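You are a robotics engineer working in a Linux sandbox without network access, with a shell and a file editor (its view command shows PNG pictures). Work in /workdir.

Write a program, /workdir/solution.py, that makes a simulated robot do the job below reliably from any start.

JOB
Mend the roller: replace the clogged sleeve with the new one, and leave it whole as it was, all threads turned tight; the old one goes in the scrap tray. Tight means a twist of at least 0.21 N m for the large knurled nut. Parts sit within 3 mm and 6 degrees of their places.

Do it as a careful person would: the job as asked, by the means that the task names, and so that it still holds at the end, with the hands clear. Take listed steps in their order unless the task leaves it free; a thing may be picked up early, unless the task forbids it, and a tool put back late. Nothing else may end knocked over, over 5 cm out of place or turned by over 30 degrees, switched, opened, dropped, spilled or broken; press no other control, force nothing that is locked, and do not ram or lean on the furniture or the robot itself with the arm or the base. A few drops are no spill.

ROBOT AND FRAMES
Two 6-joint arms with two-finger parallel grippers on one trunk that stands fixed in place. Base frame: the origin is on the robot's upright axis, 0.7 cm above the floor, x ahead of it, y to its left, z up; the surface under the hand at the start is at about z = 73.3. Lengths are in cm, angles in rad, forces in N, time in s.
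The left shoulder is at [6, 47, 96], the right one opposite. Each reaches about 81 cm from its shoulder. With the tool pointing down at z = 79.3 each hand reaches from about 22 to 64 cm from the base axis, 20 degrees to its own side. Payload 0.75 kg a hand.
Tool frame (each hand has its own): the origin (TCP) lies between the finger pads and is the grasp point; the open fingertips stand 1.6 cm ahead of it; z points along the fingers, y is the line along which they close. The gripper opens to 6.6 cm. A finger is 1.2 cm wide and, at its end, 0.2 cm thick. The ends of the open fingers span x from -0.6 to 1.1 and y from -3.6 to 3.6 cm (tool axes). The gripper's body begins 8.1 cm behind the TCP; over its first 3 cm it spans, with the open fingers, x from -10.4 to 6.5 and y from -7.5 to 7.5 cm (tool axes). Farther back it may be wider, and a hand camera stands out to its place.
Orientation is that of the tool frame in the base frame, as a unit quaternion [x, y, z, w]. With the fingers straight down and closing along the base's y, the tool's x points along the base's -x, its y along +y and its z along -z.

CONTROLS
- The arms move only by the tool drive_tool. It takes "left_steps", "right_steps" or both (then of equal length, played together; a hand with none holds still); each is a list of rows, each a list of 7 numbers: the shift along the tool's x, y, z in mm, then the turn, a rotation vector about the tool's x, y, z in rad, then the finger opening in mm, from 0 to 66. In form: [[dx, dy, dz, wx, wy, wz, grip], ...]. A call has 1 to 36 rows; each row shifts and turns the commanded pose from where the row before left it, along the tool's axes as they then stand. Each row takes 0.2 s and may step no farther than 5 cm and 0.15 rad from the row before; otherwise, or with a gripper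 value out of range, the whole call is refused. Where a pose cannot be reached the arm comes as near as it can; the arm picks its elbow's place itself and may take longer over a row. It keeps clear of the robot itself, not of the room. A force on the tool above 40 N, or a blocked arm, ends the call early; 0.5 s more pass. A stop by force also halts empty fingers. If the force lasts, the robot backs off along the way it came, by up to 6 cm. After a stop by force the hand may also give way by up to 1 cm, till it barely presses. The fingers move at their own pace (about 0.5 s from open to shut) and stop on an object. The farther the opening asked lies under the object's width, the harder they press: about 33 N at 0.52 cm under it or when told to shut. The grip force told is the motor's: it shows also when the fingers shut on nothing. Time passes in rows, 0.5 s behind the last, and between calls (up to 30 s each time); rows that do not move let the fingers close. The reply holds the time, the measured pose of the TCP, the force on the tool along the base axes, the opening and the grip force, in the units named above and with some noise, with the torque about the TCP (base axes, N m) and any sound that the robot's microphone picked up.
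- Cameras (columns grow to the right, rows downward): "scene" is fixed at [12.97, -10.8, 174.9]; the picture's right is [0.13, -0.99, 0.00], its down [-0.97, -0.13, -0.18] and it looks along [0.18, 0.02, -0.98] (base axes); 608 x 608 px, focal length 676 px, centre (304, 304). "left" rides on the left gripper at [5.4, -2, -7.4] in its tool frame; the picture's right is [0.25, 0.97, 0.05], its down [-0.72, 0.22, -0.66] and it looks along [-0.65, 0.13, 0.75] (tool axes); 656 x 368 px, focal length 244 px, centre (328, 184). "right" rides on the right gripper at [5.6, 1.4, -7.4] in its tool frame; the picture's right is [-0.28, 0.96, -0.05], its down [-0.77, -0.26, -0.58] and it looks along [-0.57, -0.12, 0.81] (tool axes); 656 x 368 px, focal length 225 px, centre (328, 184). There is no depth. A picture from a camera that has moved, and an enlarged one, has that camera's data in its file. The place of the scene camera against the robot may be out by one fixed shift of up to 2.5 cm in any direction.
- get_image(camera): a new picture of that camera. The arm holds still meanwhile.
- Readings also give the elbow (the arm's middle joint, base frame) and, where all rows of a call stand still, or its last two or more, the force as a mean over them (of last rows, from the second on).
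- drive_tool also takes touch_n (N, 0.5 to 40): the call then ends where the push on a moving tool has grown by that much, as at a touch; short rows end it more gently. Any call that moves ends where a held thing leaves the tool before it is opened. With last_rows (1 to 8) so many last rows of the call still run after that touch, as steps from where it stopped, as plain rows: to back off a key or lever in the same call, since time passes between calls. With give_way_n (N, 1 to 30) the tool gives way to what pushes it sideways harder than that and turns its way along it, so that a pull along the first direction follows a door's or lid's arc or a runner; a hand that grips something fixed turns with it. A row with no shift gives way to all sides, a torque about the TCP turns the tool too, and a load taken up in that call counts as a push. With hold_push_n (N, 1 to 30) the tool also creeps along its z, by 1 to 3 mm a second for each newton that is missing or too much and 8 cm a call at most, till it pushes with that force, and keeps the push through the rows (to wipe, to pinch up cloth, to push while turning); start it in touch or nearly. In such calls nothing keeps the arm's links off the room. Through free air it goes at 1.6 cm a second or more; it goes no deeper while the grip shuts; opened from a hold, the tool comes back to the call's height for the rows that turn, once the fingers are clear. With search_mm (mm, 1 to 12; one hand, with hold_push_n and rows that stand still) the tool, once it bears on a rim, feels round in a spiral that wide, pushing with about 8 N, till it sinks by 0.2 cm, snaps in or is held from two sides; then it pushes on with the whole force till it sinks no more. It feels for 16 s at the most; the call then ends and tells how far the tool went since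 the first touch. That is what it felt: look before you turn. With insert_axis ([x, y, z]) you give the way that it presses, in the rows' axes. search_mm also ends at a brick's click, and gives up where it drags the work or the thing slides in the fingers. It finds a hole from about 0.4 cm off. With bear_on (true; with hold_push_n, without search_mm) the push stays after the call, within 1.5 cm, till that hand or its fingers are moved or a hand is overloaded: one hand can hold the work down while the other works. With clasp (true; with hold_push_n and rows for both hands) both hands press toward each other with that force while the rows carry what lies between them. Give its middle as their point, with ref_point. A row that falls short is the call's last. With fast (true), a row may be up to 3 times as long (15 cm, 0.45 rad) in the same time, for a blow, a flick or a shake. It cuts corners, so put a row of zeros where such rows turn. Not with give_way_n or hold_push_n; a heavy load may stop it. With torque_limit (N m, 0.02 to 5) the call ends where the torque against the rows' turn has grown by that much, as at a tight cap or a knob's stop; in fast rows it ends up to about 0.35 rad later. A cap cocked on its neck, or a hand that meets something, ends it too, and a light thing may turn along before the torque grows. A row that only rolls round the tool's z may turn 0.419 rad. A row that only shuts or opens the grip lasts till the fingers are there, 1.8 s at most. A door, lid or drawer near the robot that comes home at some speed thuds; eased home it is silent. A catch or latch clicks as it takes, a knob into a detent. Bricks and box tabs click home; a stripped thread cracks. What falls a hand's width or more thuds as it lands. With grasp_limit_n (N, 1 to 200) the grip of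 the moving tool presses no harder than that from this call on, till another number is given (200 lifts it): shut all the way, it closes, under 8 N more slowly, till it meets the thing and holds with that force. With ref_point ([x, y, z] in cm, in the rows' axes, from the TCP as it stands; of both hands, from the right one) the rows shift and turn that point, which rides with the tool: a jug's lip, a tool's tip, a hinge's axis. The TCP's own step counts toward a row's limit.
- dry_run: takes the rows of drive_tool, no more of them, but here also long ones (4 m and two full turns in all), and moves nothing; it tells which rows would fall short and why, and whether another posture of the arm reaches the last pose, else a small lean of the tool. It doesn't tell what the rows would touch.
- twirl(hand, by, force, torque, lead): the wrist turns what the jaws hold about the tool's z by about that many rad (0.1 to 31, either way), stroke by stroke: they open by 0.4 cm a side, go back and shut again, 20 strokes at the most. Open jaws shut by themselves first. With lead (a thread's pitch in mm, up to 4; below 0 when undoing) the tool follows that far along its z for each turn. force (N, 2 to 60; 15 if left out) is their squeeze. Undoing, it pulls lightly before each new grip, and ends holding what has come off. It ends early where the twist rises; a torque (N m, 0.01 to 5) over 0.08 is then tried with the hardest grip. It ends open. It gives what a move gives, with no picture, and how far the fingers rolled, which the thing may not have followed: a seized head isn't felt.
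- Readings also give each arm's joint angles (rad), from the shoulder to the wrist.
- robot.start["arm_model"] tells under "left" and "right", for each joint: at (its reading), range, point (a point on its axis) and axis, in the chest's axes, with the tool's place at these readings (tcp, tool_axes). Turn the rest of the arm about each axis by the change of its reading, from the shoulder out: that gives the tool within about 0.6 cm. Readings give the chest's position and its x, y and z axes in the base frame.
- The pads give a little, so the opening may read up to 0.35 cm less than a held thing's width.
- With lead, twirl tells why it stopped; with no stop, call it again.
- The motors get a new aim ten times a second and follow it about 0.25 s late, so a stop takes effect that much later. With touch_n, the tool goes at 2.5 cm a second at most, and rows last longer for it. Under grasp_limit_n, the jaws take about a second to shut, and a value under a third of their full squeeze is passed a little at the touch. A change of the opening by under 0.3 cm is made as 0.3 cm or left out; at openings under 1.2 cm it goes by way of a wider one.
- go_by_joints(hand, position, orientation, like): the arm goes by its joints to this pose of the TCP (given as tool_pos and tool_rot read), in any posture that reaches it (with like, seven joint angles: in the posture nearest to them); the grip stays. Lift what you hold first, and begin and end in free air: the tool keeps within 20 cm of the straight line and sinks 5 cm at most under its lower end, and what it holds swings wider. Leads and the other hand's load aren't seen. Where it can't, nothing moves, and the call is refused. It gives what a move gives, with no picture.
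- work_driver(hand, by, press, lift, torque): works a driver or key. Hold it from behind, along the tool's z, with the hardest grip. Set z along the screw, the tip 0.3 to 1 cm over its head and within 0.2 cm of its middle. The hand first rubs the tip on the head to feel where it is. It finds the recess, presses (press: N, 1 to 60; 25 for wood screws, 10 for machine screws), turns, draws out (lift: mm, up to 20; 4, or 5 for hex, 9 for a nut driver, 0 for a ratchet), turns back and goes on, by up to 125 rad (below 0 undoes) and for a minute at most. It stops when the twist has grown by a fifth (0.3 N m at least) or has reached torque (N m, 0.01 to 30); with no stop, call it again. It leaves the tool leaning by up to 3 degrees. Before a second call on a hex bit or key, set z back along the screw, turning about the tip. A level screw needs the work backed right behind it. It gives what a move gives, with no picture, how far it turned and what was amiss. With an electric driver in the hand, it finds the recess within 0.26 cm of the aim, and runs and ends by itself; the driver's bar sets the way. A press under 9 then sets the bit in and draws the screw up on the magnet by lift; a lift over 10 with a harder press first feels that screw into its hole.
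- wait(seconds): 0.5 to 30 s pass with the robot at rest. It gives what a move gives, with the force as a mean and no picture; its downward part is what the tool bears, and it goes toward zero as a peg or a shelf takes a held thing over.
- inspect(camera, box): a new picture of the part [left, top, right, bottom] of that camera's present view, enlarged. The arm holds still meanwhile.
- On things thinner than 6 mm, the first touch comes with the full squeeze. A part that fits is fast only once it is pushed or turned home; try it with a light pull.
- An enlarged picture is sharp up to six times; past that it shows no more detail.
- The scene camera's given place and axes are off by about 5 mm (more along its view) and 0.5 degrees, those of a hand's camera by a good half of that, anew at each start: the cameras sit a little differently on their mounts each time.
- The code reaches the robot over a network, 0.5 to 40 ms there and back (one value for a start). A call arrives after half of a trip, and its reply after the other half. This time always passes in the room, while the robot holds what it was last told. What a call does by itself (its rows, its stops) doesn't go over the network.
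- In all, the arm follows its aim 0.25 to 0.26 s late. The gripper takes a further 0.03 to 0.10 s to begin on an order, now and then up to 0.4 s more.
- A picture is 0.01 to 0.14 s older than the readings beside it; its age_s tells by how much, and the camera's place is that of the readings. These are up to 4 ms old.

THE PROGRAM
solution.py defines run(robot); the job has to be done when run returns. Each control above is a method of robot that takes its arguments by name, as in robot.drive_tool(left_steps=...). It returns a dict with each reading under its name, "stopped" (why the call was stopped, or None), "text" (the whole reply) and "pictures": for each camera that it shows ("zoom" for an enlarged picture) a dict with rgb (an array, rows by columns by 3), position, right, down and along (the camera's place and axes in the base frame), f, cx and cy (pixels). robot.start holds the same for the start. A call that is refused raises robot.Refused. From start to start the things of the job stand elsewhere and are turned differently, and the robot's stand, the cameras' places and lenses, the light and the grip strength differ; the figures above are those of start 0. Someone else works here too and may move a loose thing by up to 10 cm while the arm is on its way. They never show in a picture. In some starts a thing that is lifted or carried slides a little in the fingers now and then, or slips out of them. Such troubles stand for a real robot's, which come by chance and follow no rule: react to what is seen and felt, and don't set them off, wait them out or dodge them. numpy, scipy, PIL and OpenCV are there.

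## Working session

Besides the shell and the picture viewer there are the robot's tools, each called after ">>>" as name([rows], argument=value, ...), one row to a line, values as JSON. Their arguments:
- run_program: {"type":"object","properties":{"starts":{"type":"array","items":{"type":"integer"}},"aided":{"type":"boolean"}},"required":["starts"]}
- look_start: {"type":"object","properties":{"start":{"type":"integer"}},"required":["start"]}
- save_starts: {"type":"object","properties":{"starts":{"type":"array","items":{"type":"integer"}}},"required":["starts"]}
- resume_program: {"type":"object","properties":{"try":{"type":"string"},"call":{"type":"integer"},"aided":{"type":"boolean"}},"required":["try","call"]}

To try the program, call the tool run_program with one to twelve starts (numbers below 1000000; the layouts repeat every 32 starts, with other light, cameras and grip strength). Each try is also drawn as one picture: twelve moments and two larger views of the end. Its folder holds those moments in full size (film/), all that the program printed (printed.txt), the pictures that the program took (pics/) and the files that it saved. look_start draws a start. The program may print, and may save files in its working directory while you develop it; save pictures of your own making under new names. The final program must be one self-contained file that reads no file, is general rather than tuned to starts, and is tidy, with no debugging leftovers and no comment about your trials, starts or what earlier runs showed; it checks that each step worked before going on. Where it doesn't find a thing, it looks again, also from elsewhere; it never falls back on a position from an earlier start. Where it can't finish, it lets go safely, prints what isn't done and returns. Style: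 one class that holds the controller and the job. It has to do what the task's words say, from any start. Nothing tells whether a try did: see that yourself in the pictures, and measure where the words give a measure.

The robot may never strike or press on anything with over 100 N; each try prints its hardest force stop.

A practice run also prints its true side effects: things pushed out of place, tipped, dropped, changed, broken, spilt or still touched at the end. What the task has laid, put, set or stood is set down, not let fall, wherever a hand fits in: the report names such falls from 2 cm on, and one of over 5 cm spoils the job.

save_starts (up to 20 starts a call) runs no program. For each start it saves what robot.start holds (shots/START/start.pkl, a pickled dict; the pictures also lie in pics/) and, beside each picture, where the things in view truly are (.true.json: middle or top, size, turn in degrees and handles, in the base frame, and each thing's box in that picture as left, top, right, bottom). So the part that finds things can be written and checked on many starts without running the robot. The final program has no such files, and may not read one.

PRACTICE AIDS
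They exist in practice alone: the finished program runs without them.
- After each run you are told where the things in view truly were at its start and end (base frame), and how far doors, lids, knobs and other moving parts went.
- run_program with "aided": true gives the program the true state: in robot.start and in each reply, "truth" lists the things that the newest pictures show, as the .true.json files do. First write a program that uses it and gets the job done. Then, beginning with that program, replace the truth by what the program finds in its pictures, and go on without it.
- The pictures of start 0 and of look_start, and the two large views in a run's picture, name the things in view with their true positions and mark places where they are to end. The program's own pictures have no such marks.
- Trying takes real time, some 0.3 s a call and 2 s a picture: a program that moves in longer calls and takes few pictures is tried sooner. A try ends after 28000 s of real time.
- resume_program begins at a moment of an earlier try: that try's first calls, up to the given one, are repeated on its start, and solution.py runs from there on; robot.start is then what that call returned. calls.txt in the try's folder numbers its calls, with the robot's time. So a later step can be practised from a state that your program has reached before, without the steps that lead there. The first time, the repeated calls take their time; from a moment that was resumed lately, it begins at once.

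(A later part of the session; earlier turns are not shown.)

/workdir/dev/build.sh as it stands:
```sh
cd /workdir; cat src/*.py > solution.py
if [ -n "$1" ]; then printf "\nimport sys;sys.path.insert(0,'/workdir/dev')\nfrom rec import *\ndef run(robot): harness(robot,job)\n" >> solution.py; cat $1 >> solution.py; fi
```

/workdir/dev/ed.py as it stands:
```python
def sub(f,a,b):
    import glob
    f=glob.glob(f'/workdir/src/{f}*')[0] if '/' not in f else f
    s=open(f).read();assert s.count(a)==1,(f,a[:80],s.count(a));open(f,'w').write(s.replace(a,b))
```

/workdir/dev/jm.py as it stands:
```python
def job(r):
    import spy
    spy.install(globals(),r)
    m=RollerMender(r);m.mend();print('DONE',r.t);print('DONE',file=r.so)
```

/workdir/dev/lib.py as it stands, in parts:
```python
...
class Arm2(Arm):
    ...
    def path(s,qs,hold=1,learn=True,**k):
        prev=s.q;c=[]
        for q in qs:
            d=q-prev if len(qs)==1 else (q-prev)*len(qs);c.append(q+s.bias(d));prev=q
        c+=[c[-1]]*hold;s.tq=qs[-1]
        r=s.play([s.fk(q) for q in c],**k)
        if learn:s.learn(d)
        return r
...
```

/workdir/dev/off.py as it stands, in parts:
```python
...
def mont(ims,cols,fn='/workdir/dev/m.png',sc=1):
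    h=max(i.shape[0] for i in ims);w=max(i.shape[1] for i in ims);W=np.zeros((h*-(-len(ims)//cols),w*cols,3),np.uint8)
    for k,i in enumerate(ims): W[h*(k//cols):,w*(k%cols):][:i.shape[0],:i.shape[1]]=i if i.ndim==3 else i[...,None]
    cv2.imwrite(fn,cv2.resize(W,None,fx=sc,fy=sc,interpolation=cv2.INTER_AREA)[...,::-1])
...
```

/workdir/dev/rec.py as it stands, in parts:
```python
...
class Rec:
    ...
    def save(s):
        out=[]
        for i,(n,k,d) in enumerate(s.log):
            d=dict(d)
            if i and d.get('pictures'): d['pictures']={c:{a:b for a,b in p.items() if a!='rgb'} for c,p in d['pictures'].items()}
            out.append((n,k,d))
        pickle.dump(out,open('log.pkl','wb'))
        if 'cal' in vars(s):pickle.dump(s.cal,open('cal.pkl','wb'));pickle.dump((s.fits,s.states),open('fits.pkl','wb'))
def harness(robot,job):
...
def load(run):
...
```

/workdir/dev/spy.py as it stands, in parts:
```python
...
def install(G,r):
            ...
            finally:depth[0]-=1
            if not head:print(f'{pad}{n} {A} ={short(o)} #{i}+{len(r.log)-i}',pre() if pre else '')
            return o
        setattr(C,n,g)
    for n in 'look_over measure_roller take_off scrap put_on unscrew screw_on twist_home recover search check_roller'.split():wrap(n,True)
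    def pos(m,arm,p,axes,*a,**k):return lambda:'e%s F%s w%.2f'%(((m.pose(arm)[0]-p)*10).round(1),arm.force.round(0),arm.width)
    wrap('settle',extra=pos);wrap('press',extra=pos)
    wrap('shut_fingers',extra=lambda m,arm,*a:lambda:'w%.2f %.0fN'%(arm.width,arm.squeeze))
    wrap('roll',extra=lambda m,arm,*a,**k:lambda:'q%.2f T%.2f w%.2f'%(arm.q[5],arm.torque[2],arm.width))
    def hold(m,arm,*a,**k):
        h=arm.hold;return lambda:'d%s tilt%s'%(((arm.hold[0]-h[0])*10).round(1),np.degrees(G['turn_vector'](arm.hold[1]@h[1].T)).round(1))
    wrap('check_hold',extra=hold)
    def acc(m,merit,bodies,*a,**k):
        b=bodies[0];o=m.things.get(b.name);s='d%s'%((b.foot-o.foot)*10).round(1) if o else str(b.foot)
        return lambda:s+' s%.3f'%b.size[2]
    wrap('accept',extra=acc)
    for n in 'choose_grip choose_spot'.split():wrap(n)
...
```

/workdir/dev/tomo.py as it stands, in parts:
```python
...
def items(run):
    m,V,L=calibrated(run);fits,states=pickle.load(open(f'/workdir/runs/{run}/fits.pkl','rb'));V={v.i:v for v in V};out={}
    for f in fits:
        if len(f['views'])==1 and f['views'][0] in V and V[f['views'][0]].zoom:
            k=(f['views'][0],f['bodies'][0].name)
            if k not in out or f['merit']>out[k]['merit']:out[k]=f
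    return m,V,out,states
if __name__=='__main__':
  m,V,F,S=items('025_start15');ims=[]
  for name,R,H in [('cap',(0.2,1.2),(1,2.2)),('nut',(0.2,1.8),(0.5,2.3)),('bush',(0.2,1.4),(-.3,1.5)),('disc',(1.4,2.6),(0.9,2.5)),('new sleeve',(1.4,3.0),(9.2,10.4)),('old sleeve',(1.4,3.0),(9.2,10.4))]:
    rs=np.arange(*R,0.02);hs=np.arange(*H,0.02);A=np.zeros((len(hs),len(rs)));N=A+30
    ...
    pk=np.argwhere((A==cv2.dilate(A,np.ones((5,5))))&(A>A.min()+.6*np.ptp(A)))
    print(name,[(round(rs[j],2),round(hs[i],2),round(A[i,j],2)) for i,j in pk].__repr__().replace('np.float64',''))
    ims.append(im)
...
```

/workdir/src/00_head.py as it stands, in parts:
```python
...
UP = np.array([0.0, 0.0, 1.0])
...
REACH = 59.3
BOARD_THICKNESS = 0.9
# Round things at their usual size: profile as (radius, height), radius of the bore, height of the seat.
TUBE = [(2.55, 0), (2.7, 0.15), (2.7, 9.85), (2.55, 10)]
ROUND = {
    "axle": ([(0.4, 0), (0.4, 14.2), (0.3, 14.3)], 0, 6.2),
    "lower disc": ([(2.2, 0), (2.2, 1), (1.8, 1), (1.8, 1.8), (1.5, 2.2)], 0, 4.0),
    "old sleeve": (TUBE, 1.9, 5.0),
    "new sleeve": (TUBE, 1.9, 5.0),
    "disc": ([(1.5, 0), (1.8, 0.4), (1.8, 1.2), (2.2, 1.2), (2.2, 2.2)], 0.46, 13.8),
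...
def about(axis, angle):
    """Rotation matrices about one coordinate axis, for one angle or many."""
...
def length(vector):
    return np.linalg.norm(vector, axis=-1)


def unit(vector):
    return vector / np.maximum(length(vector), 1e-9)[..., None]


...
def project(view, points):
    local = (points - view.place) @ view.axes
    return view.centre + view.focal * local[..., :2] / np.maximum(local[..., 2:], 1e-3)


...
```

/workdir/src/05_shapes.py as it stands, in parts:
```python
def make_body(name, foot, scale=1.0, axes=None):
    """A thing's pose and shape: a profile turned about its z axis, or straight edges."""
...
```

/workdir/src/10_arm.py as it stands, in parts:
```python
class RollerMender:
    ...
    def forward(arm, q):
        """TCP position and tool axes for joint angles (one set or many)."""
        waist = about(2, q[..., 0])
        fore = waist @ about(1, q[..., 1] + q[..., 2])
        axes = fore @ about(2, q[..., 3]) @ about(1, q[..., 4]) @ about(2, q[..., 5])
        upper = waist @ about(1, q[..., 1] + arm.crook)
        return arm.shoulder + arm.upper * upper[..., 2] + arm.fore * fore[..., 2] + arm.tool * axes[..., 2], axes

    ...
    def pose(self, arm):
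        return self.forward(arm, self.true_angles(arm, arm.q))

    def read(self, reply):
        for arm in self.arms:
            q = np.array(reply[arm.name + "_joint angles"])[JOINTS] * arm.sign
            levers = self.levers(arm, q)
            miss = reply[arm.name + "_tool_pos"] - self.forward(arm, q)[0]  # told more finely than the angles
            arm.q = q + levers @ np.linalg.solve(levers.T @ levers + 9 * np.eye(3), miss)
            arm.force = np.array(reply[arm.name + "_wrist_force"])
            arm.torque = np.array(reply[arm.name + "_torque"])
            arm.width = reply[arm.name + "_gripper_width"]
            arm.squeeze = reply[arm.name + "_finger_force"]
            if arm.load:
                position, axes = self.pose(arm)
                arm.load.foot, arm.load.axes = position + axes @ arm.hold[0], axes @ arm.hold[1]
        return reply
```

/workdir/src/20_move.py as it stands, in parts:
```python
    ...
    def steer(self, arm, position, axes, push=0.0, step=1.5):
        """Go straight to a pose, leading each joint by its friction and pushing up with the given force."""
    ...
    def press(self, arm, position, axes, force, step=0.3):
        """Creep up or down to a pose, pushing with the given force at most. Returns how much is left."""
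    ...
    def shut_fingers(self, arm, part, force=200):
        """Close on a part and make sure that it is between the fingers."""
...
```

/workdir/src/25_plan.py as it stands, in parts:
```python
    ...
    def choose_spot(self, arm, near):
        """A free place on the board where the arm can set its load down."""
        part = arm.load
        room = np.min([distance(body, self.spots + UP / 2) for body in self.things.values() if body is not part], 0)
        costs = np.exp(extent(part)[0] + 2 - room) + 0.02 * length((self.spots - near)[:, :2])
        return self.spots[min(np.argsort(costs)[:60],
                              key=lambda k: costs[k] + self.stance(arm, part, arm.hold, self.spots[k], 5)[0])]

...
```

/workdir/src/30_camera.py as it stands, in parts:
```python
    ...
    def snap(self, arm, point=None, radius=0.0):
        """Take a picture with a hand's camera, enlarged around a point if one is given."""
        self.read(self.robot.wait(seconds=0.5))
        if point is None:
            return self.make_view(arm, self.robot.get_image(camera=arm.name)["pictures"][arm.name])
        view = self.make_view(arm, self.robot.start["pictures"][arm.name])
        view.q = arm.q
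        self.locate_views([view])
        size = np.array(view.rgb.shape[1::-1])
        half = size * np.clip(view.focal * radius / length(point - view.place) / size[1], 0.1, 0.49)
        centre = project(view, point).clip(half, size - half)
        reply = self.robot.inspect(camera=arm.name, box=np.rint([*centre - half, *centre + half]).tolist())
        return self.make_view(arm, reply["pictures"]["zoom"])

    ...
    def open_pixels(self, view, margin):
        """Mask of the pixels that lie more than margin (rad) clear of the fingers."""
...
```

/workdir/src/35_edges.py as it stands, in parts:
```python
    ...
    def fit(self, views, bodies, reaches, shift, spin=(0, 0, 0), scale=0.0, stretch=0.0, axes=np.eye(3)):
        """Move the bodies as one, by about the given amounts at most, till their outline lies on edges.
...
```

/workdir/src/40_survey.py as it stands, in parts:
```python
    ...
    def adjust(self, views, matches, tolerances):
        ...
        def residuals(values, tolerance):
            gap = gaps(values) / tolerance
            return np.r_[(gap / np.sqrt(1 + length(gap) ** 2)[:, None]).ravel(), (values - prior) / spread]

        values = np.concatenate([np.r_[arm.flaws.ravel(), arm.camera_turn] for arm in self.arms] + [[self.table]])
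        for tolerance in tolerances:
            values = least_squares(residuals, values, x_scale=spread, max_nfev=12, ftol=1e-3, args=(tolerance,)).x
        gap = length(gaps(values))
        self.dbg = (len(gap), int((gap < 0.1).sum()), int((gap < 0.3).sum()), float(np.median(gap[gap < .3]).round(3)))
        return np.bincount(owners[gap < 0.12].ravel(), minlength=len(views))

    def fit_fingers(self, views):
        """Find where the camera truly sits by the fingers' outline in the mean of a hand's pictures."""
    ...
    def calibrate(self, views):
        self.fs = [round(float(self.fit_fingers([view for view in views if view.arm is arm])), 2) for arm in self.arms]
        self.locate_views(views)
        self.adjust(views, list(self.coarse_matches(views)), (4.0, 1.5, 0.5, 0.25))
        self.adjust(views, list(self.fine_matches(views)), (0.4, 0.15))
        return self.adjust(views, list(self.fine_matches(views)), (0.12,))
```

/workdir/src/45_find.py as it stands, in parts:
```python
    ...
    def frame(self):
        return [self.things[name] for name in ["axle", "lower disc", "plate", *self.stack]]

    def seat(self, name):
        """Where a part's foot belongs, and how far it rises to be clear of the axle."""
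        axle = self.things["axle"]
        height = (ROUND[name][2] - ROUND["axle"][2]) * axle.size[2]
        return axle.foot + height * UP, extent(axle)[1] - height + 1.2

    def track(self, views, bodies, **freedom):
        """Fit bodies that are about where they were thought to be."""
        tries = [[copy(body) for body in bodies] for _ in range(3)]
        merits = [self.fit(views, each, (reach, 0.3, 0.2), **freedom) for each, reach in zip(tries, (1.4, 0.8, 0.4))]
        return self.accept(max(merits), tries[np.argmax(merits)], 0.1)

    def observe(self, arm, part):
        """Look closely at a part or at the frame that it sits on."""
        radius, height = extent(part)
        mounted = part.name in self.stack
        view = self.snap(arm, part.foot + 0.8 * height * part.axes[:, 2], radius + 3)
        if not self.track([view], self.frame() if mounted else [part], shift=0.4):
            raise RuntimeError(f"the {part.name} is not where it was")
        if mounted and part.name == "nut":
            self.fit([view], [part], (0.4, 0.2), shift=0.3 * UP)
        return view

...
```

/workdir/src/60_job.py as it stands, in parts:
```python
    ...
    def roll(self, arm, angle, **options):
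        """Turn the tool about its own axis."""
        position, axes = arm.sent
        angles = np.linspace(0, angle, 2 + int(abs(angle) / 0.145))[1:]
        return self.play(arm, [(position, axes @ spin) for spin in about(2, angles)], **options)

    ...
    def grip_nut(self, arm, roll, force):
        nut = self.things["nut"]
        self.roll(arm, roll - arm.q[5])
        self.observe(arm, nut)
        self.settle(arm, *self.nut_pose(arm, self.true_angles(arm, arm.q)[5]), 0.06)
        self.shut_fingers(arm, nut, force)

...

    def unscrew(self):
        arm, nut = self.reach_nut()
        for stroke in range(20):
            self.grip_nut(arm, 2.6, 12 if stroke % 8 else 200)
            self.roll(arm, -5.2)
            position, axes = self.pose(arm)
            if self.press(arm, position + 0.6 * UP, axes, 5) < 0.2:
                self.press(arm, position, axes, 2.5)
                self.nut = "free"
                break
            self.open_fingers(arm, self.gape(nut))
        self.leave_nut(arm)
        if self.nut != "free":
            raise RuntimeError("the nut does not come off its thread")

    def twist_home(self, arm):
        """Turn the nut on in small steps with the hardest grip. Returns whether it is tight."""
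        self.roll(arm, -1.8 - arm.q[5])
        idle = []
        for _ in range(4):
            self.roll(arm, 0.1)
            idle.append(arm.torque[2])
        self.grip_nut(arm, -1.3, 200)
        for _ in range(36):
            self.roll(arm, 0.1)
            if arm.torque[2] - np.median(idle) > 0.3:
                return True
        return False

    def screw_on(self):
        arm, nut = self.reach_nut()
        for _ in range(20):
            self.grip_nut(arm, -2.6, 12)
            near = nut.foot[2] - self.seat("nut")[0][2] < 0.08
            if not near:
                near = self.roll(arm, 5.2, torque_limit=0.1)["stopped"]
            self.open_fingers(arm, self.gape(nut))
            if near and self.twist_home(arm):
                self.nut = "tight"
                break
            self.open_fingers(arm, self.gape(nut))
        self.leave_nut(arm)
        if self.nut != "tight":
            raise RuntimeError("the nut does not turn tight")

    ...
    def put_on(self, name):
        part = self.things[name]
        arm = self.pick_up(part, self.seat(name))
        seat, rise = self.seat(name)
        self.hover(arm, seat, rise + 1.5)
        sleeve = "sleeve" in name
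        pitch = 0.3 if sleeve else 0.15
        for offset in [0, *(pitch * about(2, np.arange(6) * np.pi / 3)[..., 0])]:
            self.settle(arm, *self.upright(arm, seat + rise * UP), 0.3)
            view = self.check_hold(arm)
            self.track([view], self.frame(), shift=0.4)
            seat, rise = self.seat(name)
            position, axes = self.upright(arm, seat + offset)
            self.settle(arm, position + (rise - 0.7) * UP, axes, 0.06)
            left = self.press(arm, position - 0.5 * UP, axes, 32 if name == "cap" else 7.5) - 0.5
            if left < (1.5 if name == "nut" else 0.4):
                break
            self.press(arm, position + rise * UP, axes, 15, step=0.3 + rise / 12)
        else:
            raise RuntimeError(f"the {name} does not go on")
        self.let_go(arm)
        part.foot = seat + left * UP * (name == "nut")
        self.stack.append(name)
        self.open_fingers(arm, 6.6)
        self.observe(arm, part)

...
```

View /workdir/dev/m.png

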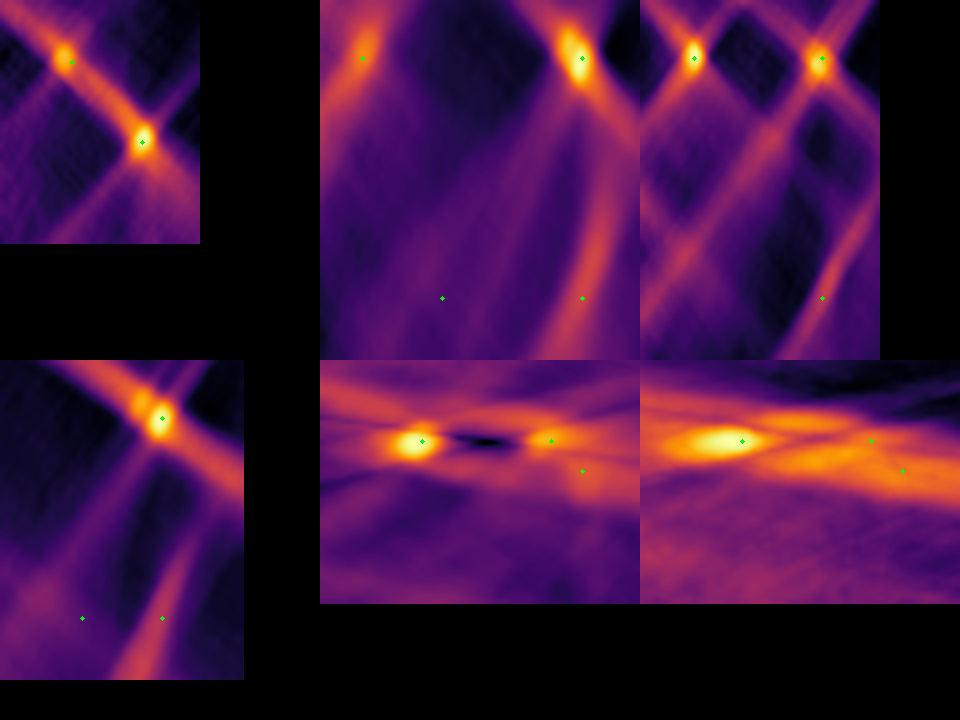

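```bash
cd /workdir && grep -A11 "^=== *15 " dev/summ.txt | cut -c1-110; python - <<'E'
import sys;sys.path.insert(0,'dev')
from ed import sub
sub('00','TUBE = [(2.55, 0), (2.7, 0.15), (2.7, 9.85), (2.55, 10)]','TUBE = [(2.5, 0), (2.7, 0.2), (2.7, 9.8), (2.5, 10)]')
sub('00','"old sleeve": (TUBE, 1.9,','"old sleeve": (TUBE, 1.85,');sub('00','"new sleeve": (TUBE, 1.9,','"new sleeve": (TUBE, 1.85,')
sub('00','(2.2, 1.2), (2.2, 2.2)]','(2.2, 1.2), (2.2, 2.1), (2.1, 2.2)]')
sub('00','[(1.1, 0), (1.1, 1.2)]','[(1.05, 0), (1.1, 0.05), (1.1, 1.15), (1.05, 1.2)]')
sub('00','(1.5, 0.8), (1.5, 2)]','(1.5, 0.8), (1.5, 1.94), (1.44, 2)]')
sub('00','(0.55, 1.9)','(0.5, 1.9)')
E
cat > dev/tomo2.py <<'E'
exec(open('/workdir/dev/tomo.py').read().split("if __name__")[0])
def fresh(b):
    c=make_body(b.name,b.foot,1.0,b.axes);c.size=b.size.copy();return c
m,V,F,S=items('025_start15');ims=[]
for f in F.values():
    m.things={n:fresh(b) for n,b in f['things'].items()};B=[fresh(b) for b in f['bodies']];v=V[f['views'][0]];o=B[0].foot.copy()
    if len(B)>1:
        m.track([v],B,shift=.4);B=[m.things[b.name] for b in B]
    else:m.fit([v],B,(.3,.2,.1),shift=.3,spin=(.02,.02,0))
    f['bodies']=B;f['things']=dict(m.things)
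for name,R,H in [('cap',(0.2,1.2),(1,2.2)),('nut',(0.2,1.8),(0.5,2.3)),('bush',(0.2,1.4),(-.3,1.5)),('disc',(.2,2.6),(0.9,2.5)),('new sleeve',(1.4,3.0),(9.2,10.4)),('axle',(.1,.7),(13.6,14.8))]:
    rs=np.arange(*R,0.01);hs=np.arange(*H,0.01);A=np.zeros((len(hs),len(rs)));N=A+30
    for (i,n),f in F.items():
        if n!=name or (n=='axle' and ('cap' in S[i]['stack'] or S[i]['load'])):continue
        v=V[i];b=f['bodies'][0];im=np.log(cv2.GaussianBlur(v.rgb+np.float32(14),(0,0),1))
        gx,gy=cv2.Sobel(im,-1,1,0)/8,cv2.Sobel(im,-1,0,1)/8;op=m.open_pixels(v,0.02)
        for a in np.linspace(-np.pi,np.pi,60):
            d=about(2,a);P=b.foot+((rs[None,:,None]*d[:,0]+hs[:,None,None]*UP)*b.size)@b.axes.T
            p=project(v,P);t=unit(project(v,P+.01*b.axes@d[:,1])-p);p=np.float32(p)
            g=length(cv2.remap(gx,p,None,1)*t[...,1:]-cv2.remap(gy,p,None,1)*t[...,:1]);o=cv2.remap(op,p,None,0)
            A+=o*g/(g+.05);N+=o
    A/=N;im=cv2.applyColorMap(cv2.resize((255*(A-A.min())/np.ptp(A)).astype(np.uint8)[::-1],None,fx=1.5,fy=1.5,interpolation=cv2.INTER_CUBIC),cv2.COLORMAP_INFERNO)[...,::-1].copy()
    for r,h in [*ROUND[name][0],(ROUND[name][1],ROUND[name][0][-1][1])]:cv2.circle(im,(int((r-rs[0])*150+1),int((hs[-1]-h)*150+1)),1,(0,255,0),-1)
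    pk=np.argwhere((A==cv2.dilate(A,np.ones((5,5))))&(A>A.min()+.6*np.ptp(A)))
    print(name,[(round(rs[j],2),round(hs[i],2),round(A[i,j],2)) for i,j in pk].__repr__().replace('np.float64',''))
    ims.append(im)
mont(ims,3)
for (i,n),f in F.items():
    if n=='axle':print(i,f['bodies'][0].foot.round(2),len(S[i]['stack']),S[i]['load'] or '','%.1f'%V[i].q[5],end=' | ')
E
export OMP_NUM_THREADS=1 OPENBLAS_NUM_THREADS=1; python dev/tomo2.py
```

```text
===  15 cam [ 14.91  46.75 168.18] [ 0.2118 -0.5668 -0.7962] 680.0 (608, 608, 3) L [26.15, 12.49, 112.9] R [30
    black tip cap [39.1, -0.3, 97.0] [1.9, 1.9, 2.0] -81.0 0 [96.0, 98.0]
    blue end disc [39.1, -0.3, 91.1] [4.6, 4.6, 2.3] -81.0 180 [90.0, 92.3]
    clogged sleeve [39.1, -0.3, 86.0] [5.6, 5.6, 10.4] -81.0 0 [80.8, 91.2]
    large knurled nut [39.1, -0.3, 94.7] [3.1, 3.1, 2.1] 174.0 0 [93.6, 95.7]
    new sleeve [45.1, -21.4, 80.8] [5.6, 5.6, 10.4] -49.0 0 [75.6, 86.0]
    paint roller frame [37.8, 7.7, 86.3] [24.5, 9.4, 21.4] -81.0 0 [75.6, 97.0]
    roller job board [36.4, 0.5, 75.1] [54.3, 31.3, 0.9] -86.0 0 [74.7, 75.6]
    scrap tray [30.1, -16.7, 76.7] [14.0, 11.6, 2.3] 99.0 0 [75.6, 77.9]
    steel bush [39.1, -0.3, 92.9] [2.3, 2.3, 1.3] -81.0 0 [92.3, 93.5]
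===  16 cam [ 10.04  63.43 162.23] [ 0.3892 -0.6223 -0.6792] 616.3 (608, 608, 3) L [27.49, 22.36, 116.75] R [2
    black tip cap [51.0, 14.8, 97.7] [1.9, 1.9, 2.1] -68.0 0 [96.7, 98.8]
cap [((0.9), (1.5), (0.74)), ((0.5), (1.92), (0.66))]
nut [((1.49), (1.92), (0.86)), ((0.42), (2.01), (0.71)), ((1.43), (2.01), (0.79))]
bush [((1.1), (1.15), (0.76)), ((1.04), (1.2), (0.73)), ((0.46), (1.21), (0.77))]
disc [((2.2), (2.11), (0.8)), ((0.43), (2.2), (0.85)), ((2.1), (2.2), (0.7))]
new sleeve [((2.7), (9.81), (0.61)), ((2.69), (9.95), (0.6)), ((1.86), (9.99), (0.82)), ((2.49), (10.0), (0.74))]
axle [((0.1), (13.6), (0.56)), ((0.39), (13.6), (0.63)), ((0.1), (13.63), (0.56)), ((0.1), (13.67), (0.55)), ((0.41), (13.72), (0.6)), ((0.27), (13.74), (0.56)), ((0.2), (13.82), (0.56)), ((0.14), (13.87), (0.57)), ((0.41), (13.87), (0.58)), ((0.33), (13.94), (0.56)), ((0.3), (13.98), (0.56)), ((0.21), (14.02), (0.54)), ((0.31), (14.31), (0.66))]
75 [39.89 -0.82 82.45] 5  0.0 | 88 [39.99 -0.75 81.98] 5  0.0 | 91 [39.97 -0.72 81.96] 5  0.0 | 130 [39.99 -0.68 81.95] 4  0.0 | 134 [39.99 -0.51 82.03] 4  2.6 | 148 [39.98 -0.54 82.13] 4  2.6 | 161 [40.   -0.53 82.27] 4  2.6 | 175 [39.99 -0.51 82.37] 4  2.6 | 187 [39.98 -0.55 82.45] 4  2.6 | 200 [39.98 -0.53 82.57] 4  2.6 | 217 [40.04 -0.63 82.55] 4  0.0 | 220 [40.08 -0.65 82.54] 4  0.0 | 264 [40.   -0.69 81.91] 3  0.0 | 267 [39.99 -0.66 81.91] 3  0.0 | 314 [39.98 -0.67 81.89] 2  0.0 | 318 [40.01 -0.66 81.85] 2  0.0 | 369 [40.   -0.64 81.88] 1  -0.2 | 372 [40.   -0.64 81.88] 1  -0.2 | 438 [40.   -0.82 81.62] 0 new sleeve -0.1 | 487 [40.03 -0.76 81.9 ] 1  -0.2 | 514 [40.01 -0.87 82.08] 1 disc 0.0 | 553 [40.02 -0.87 82.07] 1 disc 0.0 | 566 [39.8  -0.91 82.3 ] 1 disc 0.0 | 609 [40.02 -0.77 81.96] 2  0.1 | 641 [39.9  -0.79 82.12] 2 bush 0.0 | 683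 [40.05 -0.74 81.89] 3  0.0 | 710 [40.09 -0.73 81.88] 3 nut 0.0 | 732 [39.94 -0.79 82.17] 4  0.0 | 736 [40.06 -0.76 81.93] 4  0.0 | 740 [40.1  -0.61 81.98] 4  -2.6 | 750 [40.1  -0.59 81.83] 4  -2.6 | 763 [40.12 -0.52 81.74] 4  -2.6 | 774 [40.12 -0.53 81.59] 4  -2.6 | 785 [40.13 -0.51 81.5 ] 4  -2.6 | 799 [40.13 -0.57 81.85] 4  -2.6 | 811 [40.12 -0.58 81.74] 4  -2.6 | 826 [40.14 -0.63 81.73] 4  -1.3 | 870 [39.99 -0.71 81.92] 4 cap 0.0 | 895 [39.98 -0.77 81.99] 5  0.0 | 
```

```bash
cd /workdir && python - <<'E'
import sys;sys.path.insert(0,'dev')
from ed import sub
sub('00','(2.1, 2.2)], 0.46','(2.1, 2.2)], 0.43');sub('00','(1.5, 1.94), (1.44, 2)], 0.4,','(1.5, 1.92), (1.42, 2)], 0.42,')
sub('00','BOARD_THICKNESS = 0.9\n','BOARD_THICKNESS = 0.9\nPITCH = 0.125\n')
sub('45','''        if not self.track([view], self.frame() if mounted else [part], shift=0.4):
            raise RuntimeError(f"the {part.name} is not where it was")
        if mounted and part.name == "nut":
            self.fit([view], [part], (0.4, 0.2), shift=0.3 * UP)
''','''        if not self.track([view], self.frame() if mounted and part.name != "nut" else [part], shift=0.4):
            raise RuntimeError(f"the {part.name} is not where it was")
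        if mounted:
            for body in self.frame():
                body.foot = np.r_[part.foot[:2], body.foot[2]]
''')
sub('60','''            position, axes = self.pose(arm)
            if self.press(arm, position + 0.6 * UP, axes, 5) < 0.2:
                self.press(arm, position, axes, 2.5)
                self.nut = "free"
                break
''','''            nut.foot = nut.foot + 0.8 * PITCH * UP
            if self.nut_gap() > 0.45 and self.lifts_freely(arm, nut):
                self.nut = "free"
                break
''')
sub('60','''    def unscrew(self):''','''    def nut_gap(self):
        return self.things["nut"].foot[2] - self.seat("nut")[0][2]

    def lifts_freely(self, arm, part):
        self.shut_fingers(arm, part)
        position, axes = self.pose(arm)
        left = self.press(arm, position + 0.6 * UP, axes, 5)
        self.steer(arm, position, axes)
        return left < 0.2

    def unscrew(self):''')
sub('60','near = nut.foot[2] - self.seat("nut")[0][2] < 0.08','near = self.nut_gap() < -0.1')
sub('60','''            idle.append(arm.torque[2])
        self.grip_nut(arm, -1.3, 200)
        for _ in range(36):
            self.roll(arm, 0.1)
            if arm.torque[2] - np.median(idle) > 0.3:
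                return True
''','''            idle.append(arm.twist)
        self.grip_nut(arm, -1.3, 200)
        twists = [0.0]
        for _ in range(45):
            self.roll(arm, 0.08)
            twists.append(arm.twist - np.median(idle))
            if min(twists[-2:]) > 0.33:
                return True
''')
sub('10','arm.torque = np.array(reply[arm.name + "_torque"])','arm.twist = reply[arm.name + "_torque"] @ self.forward(arm, q)[1][:, 2]')
sub('/workdir/dev/spy.py','arm.torque[2]','arm.twist')
sub('60','self.track([view], self.frame(), shift=0.4)\n            seat','self.track([view], self.frame(), shift=(0.3, 0.3, 0.05))\n            seat')
sub('60','''            left = self.press(arm, position - 0.5 * UP, axes, 32 if name == "cap" else 7.5) - 0.5
''','''            left = self.press(arm, position - 0.5 * UP, axes, 32 if name == "cap" else 7.5) - 0.5
            if name != "nut" and 0.3 < left < rise - 2:
                left = self.press(arm, position - 0.5 * UP, axes, 15) - 0.5
''')
sub('25','+ 0.02 * length((self.spots - near)[:, :2])','+ 0.02 * length((self.spots - near)[:, :2])\n        costs += np.exp((26 - length(self.spots[:, :2])) / 2)')
sub('40','''                self.read(self.robot.wait(seconds=0.5))
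''','')
sub('40','''        self.dbg = (len(gap), int((gap < 0.1).sum()), int((gap < 0.3).sum()), float(np.median(gap[gap < .3]).round(3)))
''','')
sub('40','''        self.fs = [round(float(self.fit_fingers([view for view in views if view.arm is arm])), 2) for arm in self.arms]
''','''        for arm in self.arms:
            self.fit_fingers([view for view in views if view.arm is arm])
''')
s=open('dev/spy.py').read()
s+='''    r.keep={}
    def keep(m):r.keep[len(r.log)-1]=(r.t,pickle.dumps({k:v for k,v in vars(m).items() if k!='robot'}))
    ns=C.next_step
    def next_step(m):
        keep(m)
        try:return ns(m)
        except Exception:keep(m);raise
    C.next_step=next_step
def resume(m,r):
    import glob
    st=r.start
    for f in sorted(glob.glob('/workdir/runs/*/keep.pkl'))[::-1]:
        for i,(t,s) in pickle.load(open(f,'rb')).items():
            if abs(t-st['t'])<25:
                v=pickle.loads(s)
                if all(np.abs(a.q-b.q).max()<0.01 for a,b in zip(v['arms'],m.arms)):vars(m).update(v);print('resumed',f,i);return True
    raise SystemExit('no state')
'''
open('dev/spy.py','w').write(s)
sub('/workdir/dev/rec.py',"open('fits.pkl','wb'))","open('fits.pkl','wb'));pickle.dump(s.keep,open('keep.pkl','wb'))")
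E
sh dev/build.sh dev/jm.py; sed -n '1,4p;100,103p' runs/025_start15/calls.txt | cut -c1-150; tail -2 runs/025_start15/calls.txt | cut -c1-150; df -h /workdir | tail -1; du -sh runs runs/025_start15
```

```text
1 2.1 s go_by_joints
2 4.0 s go_by_joints
3 5.8 s go_by_joints
4 6.8 s wait
100 144.4 s drive_tool
101 145.3 s drive_tool
102 146.2 s drive_tool
103 147.2 s drive_tool
898 1095.8 s go_by_joints
899 1097.0 s go_by_joints
/dev/vda        252G  2.5G   79G   4% /
1018M	runs
```

>>> run_program(starts=[0,1,2,3,4,5,6,7,8,9,10,11], aided=true)

```text
start 0: the program ran to its end; ended at 1082 s after 871 calls; force stops 0; side effects: rl nut is still touched; picture: runs/026_start0/film.png
truly, at the start (base frame, cm): new sleeve middle [39.5, -22.4, 79.1], turned -85.0 degrees; blue end disc middle [37.2, -2.4, 88.6], turned -86.0 degrees; steel bush middle [37.2, -2.4, 90.2], turned -86.0 degrees; large knurled nut middle [37.2, -2.4, 92.0], turned 149.0 degrees; black tip cap middle [37.2, -2.4, 94.1], turned -86.0 degrees; clogged sleeve middle [37.2, -2.4, 83.9], turned -86.0 degrees; scrap top [26.4, -21.8, 74.7], turned 86.0 degrees; paint roller frame middle [36.7, 5.1, 84.1], turned -86.0 degrees; scrap tray middle [26.4, -21.8, 75.5], turned 86.0 degrees; roller job board middle [34.2, -5.0, 73.8], turned -93.0 degrees; roller leaflet middle [68.9, -6.6, 86.6], turned -79.0 degrees
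truly, at the end (base frame, cm): new sleeve middle [40.1, -2.6, 84.0], turned -158.0 degrees; blue end disc middle [40.1, -2.6, 88.7], turned -81.0 degrees; steel bush middle [40.1, -2.6, 90.3], turned -128.0 degrees; large knurled nut middle [40.0, -2.6, 91.9], turned -85.0 degrees; black tip cap middle [28.8, 6.0, 75.1], turned -47.0 degrees; clogged sleeve middle [26.6, -21.5, 79.5], turned 121.0 degrees; scrap top [26.5, -21.7, 74.7], turned 86.0 degrees; paint roller frame middle [38.5, 4.7, 84.2], turned -78.0 degrees; roller job board middle [34.2, -4.9, 73.8], turned -93.0 degrees; scrap tray middle [26.5, -21.7, 75.5], turned 86.0 degrees; roller leaflet middle [68.9, -6.6, 86.6], turned -79.0 degrees
CRASH

start 1: the program ran to its end; ended at 757 s after 658 calls; force stops 0; side effects: none; picture: runs/026_start1/film.png
truly, at the start (base frame, cm): blue end disc middle [46.5, 6.9, 79.6], turned -41.0 degrees; new sleeve middle [46.9, 20.6, 79.5], turned 96.0 degrees; blue end disc middle [46.5, 6.9, 89.3], turned -41.0 degrees; steel bush middle [46.5, 6.9, 91.0], turned -41.0 degrees; large knurled nut middle [46.5, 6.9, 92.7], turned -1.0 degrees; black tip cap middle [46.5, 6.9, 94.9], turned -41.0 degrees; clogged sleeve middle [46.5, 6.9, 84.5], turned -41.0 degrees; scrap top [47.6, -16.7, 75.0], turned 130.0 degrees; paint roller frame middle [40.7, 12.0, 84.7], turned -41.0 degrees; roller job board middle [42.2, 2.4, 74.2], turned -50.0 degrees; scrap tray middle [47.6, -16.7, 75.8], turned 130.0 degrees; roller leaflet middle [67.5, 23.3, 87.0], turned -48.0 degrees
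truly, at the end (base frame, cm): blue end disc middle [46.7, 6.8, 79.6], turned -41.0 degrees; new sleeve middle [46.8, 6.8, 84.5], turned 82.0 degrees; blue end disc middle [46.7, 6.8, 89.3], turned -41.0 degrees; steel bush middle [46.6, 6.9, 91.0], turned -40.0 degrees; large knurled nut middle [41.4, -7.4, 75.8], turned 59.0 degrees; black tip cap middle [37.4, 1.6, 75.5], turned -25.0 degrees; clogged sleeve middle [47.7, -15.9, 79.9], turned 10.0 degrees; scrap top [47.7, -16.7, 75.0], turned 130.0 degrees; roller job board middle [42.2, 2.4, 74.2], turned -50.0 degrees; scrap tray middle [47.7, -16.7, 75.8], turned 130.0 degrees; paint roller frame middle [40.9, 11.9, 84.7], turned -41.0 degrees; roller leaflet middle [67.5, 23.3, 87.0], turned -48.0 degrees
CRASH

start 2: the program ran to its end; ended at 841 s after 694 calls; force stops 0; side effects: none; picture: runs/026_start2/film.png
truly, at the start (base frame, cm): blue end disc middle [39.7, 1.8, 79.9], turned -79.0 degrees; new sleeve middle [45.0, -8.1, 79.8], turned 89.0 degrees; blue end disc middle [39.7, 1.8, 89.5], turned -79.0 degrees; steel bush middle [39.7, 1.8, 91.2], turned -79.0 degrees; large knurled nut middle [39.7, 1.8, 92.8], turned -79.0 degrees; black tip cap middle [39.7, 1.8, 95.1], turned -79.0 degrees; clogged sleeve middle [39.7, 1.8, 84.7], turned -79.0 degrees; scrap top [26.4, -20.7, 75.3], turned 87.0 degrees; paint roller frame middle [38.2, 9.2, 85.0], turned -79.0 degrees; scrap tray middle [26.4, -20.7, 76.1], turned 87.0 degrees; roller job board middle [32.9, -1.6, 74.4], turned -90.0 degrees; roller leaflet middle [64.0, 7.0, 87.3], turned -88.0 degrees
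truly, at the end (base frame, cm): blue end disc middle [40.1, 1.6, 79.9], turned -76.0 degrees; new sleeve middle [40.2, 1.5, 84.7], turned 104.0 degrees; blue end disc middle [23.7, 22.6, 76.0], turned 73.0 degrees; steel bush middle [27.3, 10.9, 75.5], turned -77.0 degrees; large knurled nut middle [29.2, 1.2, 75.9], turned 80.0 degrees; black tip cap middle [31.1, -6.7, 75.8], turned -53.0 degrees; clogged sleeve middle [26.4, -20.8, 80.2], turned 65.0 degrees; scrap top [26.4, -20.7, 75.3], turned 87.0 degrees; paint roller frame middle [38.4, 9.1, 85.0], turned -78.0 degrees; roller job board middle [32.9, -1.6, 74.4], turned -90.0 degrees; scrap tray middle [26.4, -20.7, 76.1], turned 87.0 degrees; roller leaflet middle [64.0, 7.0, 87.3], turned -88.0 degrees
CRASH

start 3: the program ran to its end; ended at 589 s after 458 calls; force stops 0; side effects: rl sleeve is still touched; picture: runs/026_start3/film.png
truly, at the start (base frame, cm): blue end disc middle [40.6, 3.8, 80.5], turned -85.0 degrees; new sleeve middle [49.3, -3.4, 80.4], turned 74.0 degrees; blue end disc middle [40.6, 3.8, 90.6], turned -85.0 degrees; steel bush middle [40.6, 3.8, 92.4], turned -85.0 degrees; large knurled nut middle [40.6, 3.8, 94.0], turned -85.0 degrees; black tip cap middle [40.6, 3.8, 96.4], turned -85.0 degrees; clogged sleeve middle [40.6, 3.8, 85.6], turned -85.0 degrees; scrap top [36.3, -14.7, 75.6], turned -93.0 degrees; paint roller frame middle [39.9, 11.8, 85.8], turned -85.0 degrees; scrap tray middle [36.3, -14.7, 76.4], turned -93.0 degrees; roller job board middle [35.6, 1.8, 74.8], turned -92.0 degrees
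truly, at the end (base frame, cm): new sleeve middle [47.4, -7.4, 80.4], turned 77.0 degrees; blue end disc middle [25.6, -9.9, 76.4], turned -85.0 degrees; steel bush middle [33.5, -2.1, 75.9], turned -47.0 degrees; large knurled nut middle [27.6, -4.1, 76.3], turned 124.0 degrees; black tip cap middle [27.4, 7.7, 76.2], turned -92.0 degrees; clogged sleeve middle [36.1, -14.6, 80.8], turned -100.0 degrees; scrap top [36.3, -14.7, 75.6], turned -93.0 degrees; roller job board middle [35.6, 1.8, 74.8], turned -92.0 degrees; scrap tray middle [36.3, -14.7, 76.4], turned -93.0 degrees; paint roller frame middle [39.9, 11.8, 85.8], turned -85.0 degrees; roller leaflet middle [71.9, 13.0, 87.6], turned -99.0 degrees
CRASH

start 4: the program ran to its end; ended at 1160 s after 887 calls; force stops 0; side effects: none; picture: runs/026_start4/film.png
truly, at the start (base frame, cm): new sleeve middle [48.0, -21.4, 80.2], turned -70.0 degrees; blue end disc middle [40.5, -9.8, 89.8], turned -88.0 degrees; steel bush middle [40.5, -9.8, 91.5], turned -88.0 degrees; large knurled nut middle [40.5, -9.8, 93.0], turned -88.0 degrees; black tip cap middle [40.5, -9.8, 95.3], turned -88.0 degrees; clogged sleeve middle [40.5, -9.8, 85.1], turned -88.0 degrees; scrap top [28.2, -28.0, 75.8], turned 176.0 degrees; paint roller frame middle [40.2, -2.3, 85.3], turned -88.0 degrees; scrap tray middle [28.2, -28.0, 76.7], turned 176.0 degrees; roller job board middle [35.6, -9.1, 75.0], turned -93.0 degrees
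truly, at the end (base frame, cm): new sleeve middle [44.8, -11.1, 85.1], turned -158.0 degrees; blue end disc middle [44.8, -11.2, 89.8], turned 127.0 degrees; steel bush middle [44.8, -11.3, 91.5], turned 53.0 degrees; large knurled nut middle [44.8, -11.2, 93.0], turned 130.0 degrees; black tip cap middle [31.7, -2.3, 76.3], turned 108.0 degrees; clogged sleeve middle [28.5, -27.9, 80.7], turned 113.0 degrees; scrap top [28.4, -27.9, 75.8], turned 176.0 degrees; paint roller frame middle [43.8, -3.8, 85.3], turned -83.0 degrees; roller job board middle [35.7, -9.0, 75.0], turned -93.0 degrees; scrap tray middle [28.4, -27.9, 76.7], turned 176.0 degrees; roller leaflet middle [69.5, -11.3, 87.8], turned -106.0 degrees
CRASH

start 5: the program ran to its end; ended at 1320 s after 1012 calls; force stops 0; side effects: rl nut is still touched; picture: runs/026_start5/film.png
truly, at the start (base frame, cm): blue end disc middle [40.5, 12.9, 79.8], turned -93.0 degrees; new sleeve middle [46.5, -5.1, 79.7], turned 143.0 degrees; blue end disc middle [40.5, 12.9, 89.8], turned -93.0 degrees; steel bush middle [40.5, 12.9, 91.6], turned -93.0 degrees; large knurled nut middle [40.5, 12.9, 93.2], turned -93.0 degrees; black tip cap middle [40.5, 12.9, 95.6], turned -93.0 degrees; clogged sleeve middle [40.5, 12.9, 84.8], turned -93.0 degrees; scrap top [29.2, -8.4, 75.0], turned 86.0 degrees; paint roller frame middle [40.9, 20.8, 85.1], turned -93.0 degrees; roller job board middle [36.5, 10.8, 74.1], turned -87.0 degrees
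truly, at the end (base frame, cm): blue end disc middle [41.1, 12.2, 80.6], turned -93.0 degrees; new sleeve middle [42.1, 12.2, 85.5], turned 145.0 degrees; blue end disc middle [42.9, 12.2, 90.4], turned 149.0 degrees; steel bush middle [43.3, 12.2, 92.1], turned 178.0 degrees; large knurled nut middle [43.5, 12.2, 93.7], turned 54.0 degrees; black tip cap middle [29.5, 17.1, 75.6], turned -65.0 degrees; clogged sleeve middle [29.2, -8.6, 80.1], turned -110.0 degrees; scrap top [29.3, -8.5, 75.0], turned 86.0 degrees; paint roller frame middle [42.5, 20.2, 85.7], turned -93.0 degrees; roller job board middle [36.6, 10.7, 74.1], turned -88.0 degrees; scrap tray middle [29.3, -8.5, 75.8], turned 86.0 degrees; roller leaflet middle [68.2, 7.9, 86.9], turned -90.0 degrees
CRASH

start 6: the program ran to its end; ended at 497 s after 349 calls; force stops 0; side effects: rl worn is still touched; picture: runs/026_start6/film.png
truly, at the start (base frame, cm): blue end disc middle [36.4, 3.9, 80.0], turned -93.0 degrees; new sleeve middle [41.8, -12.4, 79.9], turned 100.0 degrees; blue end disc middle [36.4, 3.9, 90.0], turned -93.0 degrees; steel bush middle [36.4, 3.9, 91.7], turned -93.0 degrees; large knurled nut middle [36.4, 3.9, 93.3], turned -93.0 degrees; black tip cap middle [36.4, 3.9, 95.7], turned -93.0 degrees; clogged sleeve middle [36.4, 3.9, 85.0], turned -93.0 degrees; scrap top [27.2, -16.8, 75.2], turned 78.0 degrees; paint roller frame middle [36.8, 11.8, 85.2], turned -93.0 degrees; scrap tray middle [27.2, -16.8, 76.0], turned 78.0 degrees; roller job board middle [33.8, 1.5, 74.3], turned -93.0 degrees
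truly, at the end (base frame, cm): blue end disc middle [36.4, 3.7, 80.0], turned -93.0 degrees; new sleeve middle [41.8, -12.5, 79.9], turned 100.0 degrees; blue end disc middle [36.3, 3.7, 90.0], turned -93.0 degrees; steel bush middle [47.5, 20.7, 75.4], turned 150.0 degrees; large knurled nut middle [26.1, 26.7, 75.8], turned -163.0 degrees; black tip cap middle [26.2, 18.8, 75.7], turned 25.0 degrees; clogged sleeve middle [36.3, 3.7, 85.0], turned -93.0 degrees; scrap top [27.3, -16.8, 75.2], turned 78.0 degrees; paint roller frame middle [36.8, 11.6, 85.2], turned -93.0 degrees; roller job board middle [33.8, 1.4, 74.3], turned -93.0 degrees; scrap tray middle [27.3, -16.8, 76.0], turned 78.0 degrees; roller leaflet middle [67.1, 8.3, 87.2], turned -91.0 degrees
CRASH

start 7: the program ran to its end; ended at 1352 s after 1172 calls; force stops 0; side effects: none; picture: runs/026_start7/film.png
truly, at the start (base frame, cm): blue end disc middle [41.8, -2.3, 79.3], turned -95.0 degrees; new sleeve middle [49.9, -32.0, 79.2], turned 159.0 degrees; blue end disc middle [41.8, -2.3, 89.1], turned -95.0 degrees; steel bush middle [41.8, -2.3, 90.8], turned -95.0 degrees; large knurled nut middle [41.8, -2.3, 92.4], turned -95.0 degrees; black tip cap middle [41.8, -2.3, 94.8], turned -95.0 degrees; clogged sleeve middle [41.8, -2.3, 84.2], turned -95.0 degrees; scrap top [28.0, -28.6, 74.6], turned -80.0 degrees; paint roller frame middle [42.5, 5.4, 84.5], turned -95.0 degrees; scrap tray middle [28.0, -28.6, 75.4], turned -80.0 degrees; roller job board middle [37.7, -7.1, 73.8], turned -89.0 degrees
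truly, at the end (base frame, cm): blue end disc middle [43.9, -2.7, 79.3], turned -90.0 degrees; new sleeve middle [43.9, -2.6, 84.2], turned -166.0 degrees; blue end disc middle [43.9, -2.7, 89.1], turned -88.0 degrees; steel bush middle [43.8, -2.7, 90.8], turned -98.0 degrees; large knurled nut middle [43.8, -2.7, 92.4], turned -112.0 degrees; black tip cap middle [41.6, -12.6, 75.2], turned -118.0 degrees; clogged sleeve middle [28.4, -28.3, 79.6], turned 41.0 degrees; scrap top [28.1, -28.5, 74.6], turned -80.0 degrees; paint roller frame middle [43.7, 5.0, 84.5], turned -89.0 degrees; roller job board middle [37.7, -7.1, 73.8], turned -89.0 degrees; roller leaflet middle [68.7, -9.3, 86.7], turned -93.0 degrees; scrap tray middle [28.1, -28.5, 75.4], turned -80.0 degrees
CRASH

start 8: the program ran to its end; ended at 598 s after 458 calls; force stops 0; side effects: none; picture: runs/026_start8/film.png
truly, at the start (base frame, cm): new sleeve middle [43.4, -23.2, 80.7], turned -2.0 degrees; blue end disc middle [37.2, 1.3, 90.6], turned -88.0 degrees; steel bush middle [37.2, 1.3, 92.4], turned -88.0 degrees; large knurled nut middle [37.2, 1.3, 94.2], turned -105.0 degrees; black tip cap middle [37.2, 1.3, 96.3], turned -88.0 degrees; clogged sleeve middle [37.2, 1.3, 85.7], turned -88.0 degrees; scrap top [30.0, -14.7, 76.0], turned 165.0 degrees; paint roller frame middle [36.9, 9.2, 86.0], turned -88.0 degrees; scrap tray middle [30.0, -14.7, 76.8], turned 165.0 degrees; roller job board middle [32.1, -2.0, 75.2], turned -93.0 degrees
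truly, at the end (base frame, cm): new sleeve middle [43.4, -23.3, 80.7], turned -2.0 degrees; blue end disc middle [27.6, 1.5, 76.7], turned -88.0 degrees; steel bush middle [25.7, 9.2, 76.2], turned 109.0 degrees; large knurled nut middle [23.7, 22.7, 76.6], turned 20.0 degrees; black tip cap middle [25.7, 17.0, 76.6], turned -94.0 degrees; clogged sleeve middle [30.0, -15.0, 81.0], turned -96.0 degrees; scrap top [30.0, -14.7, 76.0], turned 165.0 degrees; roller job board middle [32.2, -2.1, 75.2], turned -93.0 degrees; scrap tray middle [30.0, -14.7, 76.8], turned 165.0 degrees; paint roller frame middle [36.9, 9.1, 86.0], turned -88.0 degrees; roller leaflet middle [66.0, -0.8, 88.0], turned -81.0 degrees
CRASH

start 9: the program ran to its end; ended at 650 s after 533 calls; force stops 0; side effects: none; picture: runs/026_start9/film.png
truly, at the start (base frame, cm): blue end disc middle [41.1, -9.1, 80.0], turned -86.0 degrees; new sleeve middle [50.3, -20.5, 80.0], turned -135.0 degrees; blue end disc middle [41.1, -9.1, 89.4], turned -86.0 degrees; steel bush middle [41.1, -9.1, 91.0], turned -86.0 degrees; large knurled nut middle [41.1, -9.1, 92.8], turned -33.0 degrees; black tip cap middle [41.1, -9.1, 94.8], turned -86.0 degrees; clogged sleeve middle [41.1, -9.1, 84.7], turned -86.0 degrees; scrap top [27.7, -29.2, 75.6], turned 92.0 degrees; paint roller frame middle [40.6, -1.7, 85.0], turned -86.0 degrees; roller job board middle [35.7, -9.2, 74.8], turned -91.0 degrees; scrap tray middle [27.7, -29.2, 76.4], turned 92.0 degrees
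truly, at the end (base frame, cm): new sleeve middle [40.7, -9.1, 84.7], turned -113.0 degrees; blue end disc middle [44.3, -33.0, 76.2], turned -126.0 degrees; steel bush middle [30.0, -6.5, 75.8], turned -58.0 degrees; large knurled nut middle [30.3, -13.9, 76.1], turned -118.0 degrees; black tip cap middle [40.1, -19.8, 76.1], turned -39.0 degrees; clogged sleeve middle [28.0, -29.2, 80.4], turned 50.0 degrees; scrap top [27.7, -29.1, 75.6], turned 92.0 degrees; scrap tray middle [27.7, -29.1, 76.4], turned 92.0 degrees; roller job board middle [35.7, -9.2, 74.8], turned -91.0 degrees; paint roller frame middle [40.3, -1.9, 85.0], turned -87.0 degrees; roller leaflet middle [69.6, -11.6, 87.6], turned -78.0 degrees
CRASH

start 10: the program ran to its end; ended at 1183 s after 948 calls; force stops 0; side effects: rl frame was pushed out of place; picture: runs/026_start10/film.png
truly, at the start (base frame, cm): blue end disc middle [46.7, 11.0, 80.7], turned -77.0 degrees; new sleeve middle [54.3, -9.5, 80.6], turned -96.0 degrees; blue end disc middle [46.7, 11.0, 91.1], turned -77.0 degrees; steel bush middle [46.7, 11.0, 93.0], turned -77.0 degrees; large knurled nut middle [46.7, 11.0, 94.7], turned -77.0 degrees; black tip cap middle [46.7, 11.0, 97.2], turned -77.0 degrees; clogged sleeve middle [46.7, 11.0, 85.9], turned -77.0 degrees; scrap top [33.6, -12.5, 75.7], turned 92.0 degrees; scrap tray middle [33.6, -12.5, 76.5], turned 92.0 degrees; paint roller frame middle [44.9, 19.0, 86.2], turned -77.0 degrees; roller job board middle [41.0, 6.3, 74.8], turned -88.0 degrees
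truly, at the end (base frame, cm): blue end disc middle [46.3, 7.1, 80.7], turned -31.0 degrees; new sleeve middle [46.3, 7.2, 85.9], turned -99.0 degrees; blue end disc middle [46.3, 7.1, 91.1], turned 174.0 degrees; steel bush middle [46.2, 7.1, 92.9], turned -47.0 degrees; large knurled nut middle [46.3, 7.1, 94.6], turned 52.0 degrees; black tip cap middle [35.3, 9.5, 76.3], turned -84.0 degrees; clogged sleeve middle [33.6, -12.6, 81.0], turned -99.0 degrees; scrap top [33.6, -12.5, 75.7], turned 91.0 degrees; paint roller frame middle [40.3, 12.9, 86.2], turned -44.0 degrees; roller job board middle [41.0, 6.2, 74.8], turned -88.0 degrees; roller leaflet middle [74.5, 8.9, 87.7], turned -87.0 degrees; scrap tray middle [33.6, -12.5, 76.5], turned 91.0 degrees
CRASH

start 11: the program ran to its end; ended at 973 s after 891 calls; force stops 0; side effects: none; picture: runs/026_start11/film.png
truly, at the start (base frame, cm): blue end disc middle [35.7, 1.0, 80.0], turned -86.0 degrees; new sleeve middle [45.0, -20.4, 79.9], turned 101.0 degrees; blue end disc middle [35.7, 1.0, 90.2], turned -86.0 degrees; steel bush middle [35.7, 1.0, 92.0], turned -86.0 degrees; large knurled nut middle [35.7, 1.0, 93.8], turned -119.0 degrees; black tip cap middle [35.7, 1.0, 96.2], turned -86.0 degrees; clogged sleeve middle [35.7, 1.0, 85.1], turned -86.0 degrees; scrap top [32.3, -13.9, 75.0], turned 148.0 degrees; paint roller frame middle [35.2, 9.1, 85.4], turned -86.0 degrees; scrap tray middle [32.3, -13.9, 75.9], turned 148.0 degrees; roller job board middle [32.4, -2.7, 74.2], turned -86.0 degrees
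truly, at the end (base frame, cm): blue end disc middle [35.8, 1.1, 80.0], turned -84.0 degrees; new sleeve middle [35.8, 1.1, 85.1], turned 20.0 degrees; blue end disc middle [35.8, 1.1, 90.2], turned 105.0 degrees; steel bush middle [25.5, 19.0, 75.2], turned 132.0 degrees; large knurled nut middle [45.1, 20.4, 75.7], turned -109.0 degrees; black tip cap middle [44.9, 10.7, 75.6], turned 140.0 degrees; clogged sleeve middle [32.1, -13.5, 80.3], turned -139.0 degrees; scrap top [32.3, -13.9, 75.0], turned 148.0 degrees; paint roller frame middle [35.2, 9.1, 85.4], turned -86.0 degrees; roller job board middle [32.4, -2.7, 74.2], turned -86.0 degrees; scrap tray middle [32.3, -13.9, 75.9], turned 148.0 degrees; roller leaflet middle [62.7, 2.3, 87.0], turned -87.0 degrees
CRASH
```

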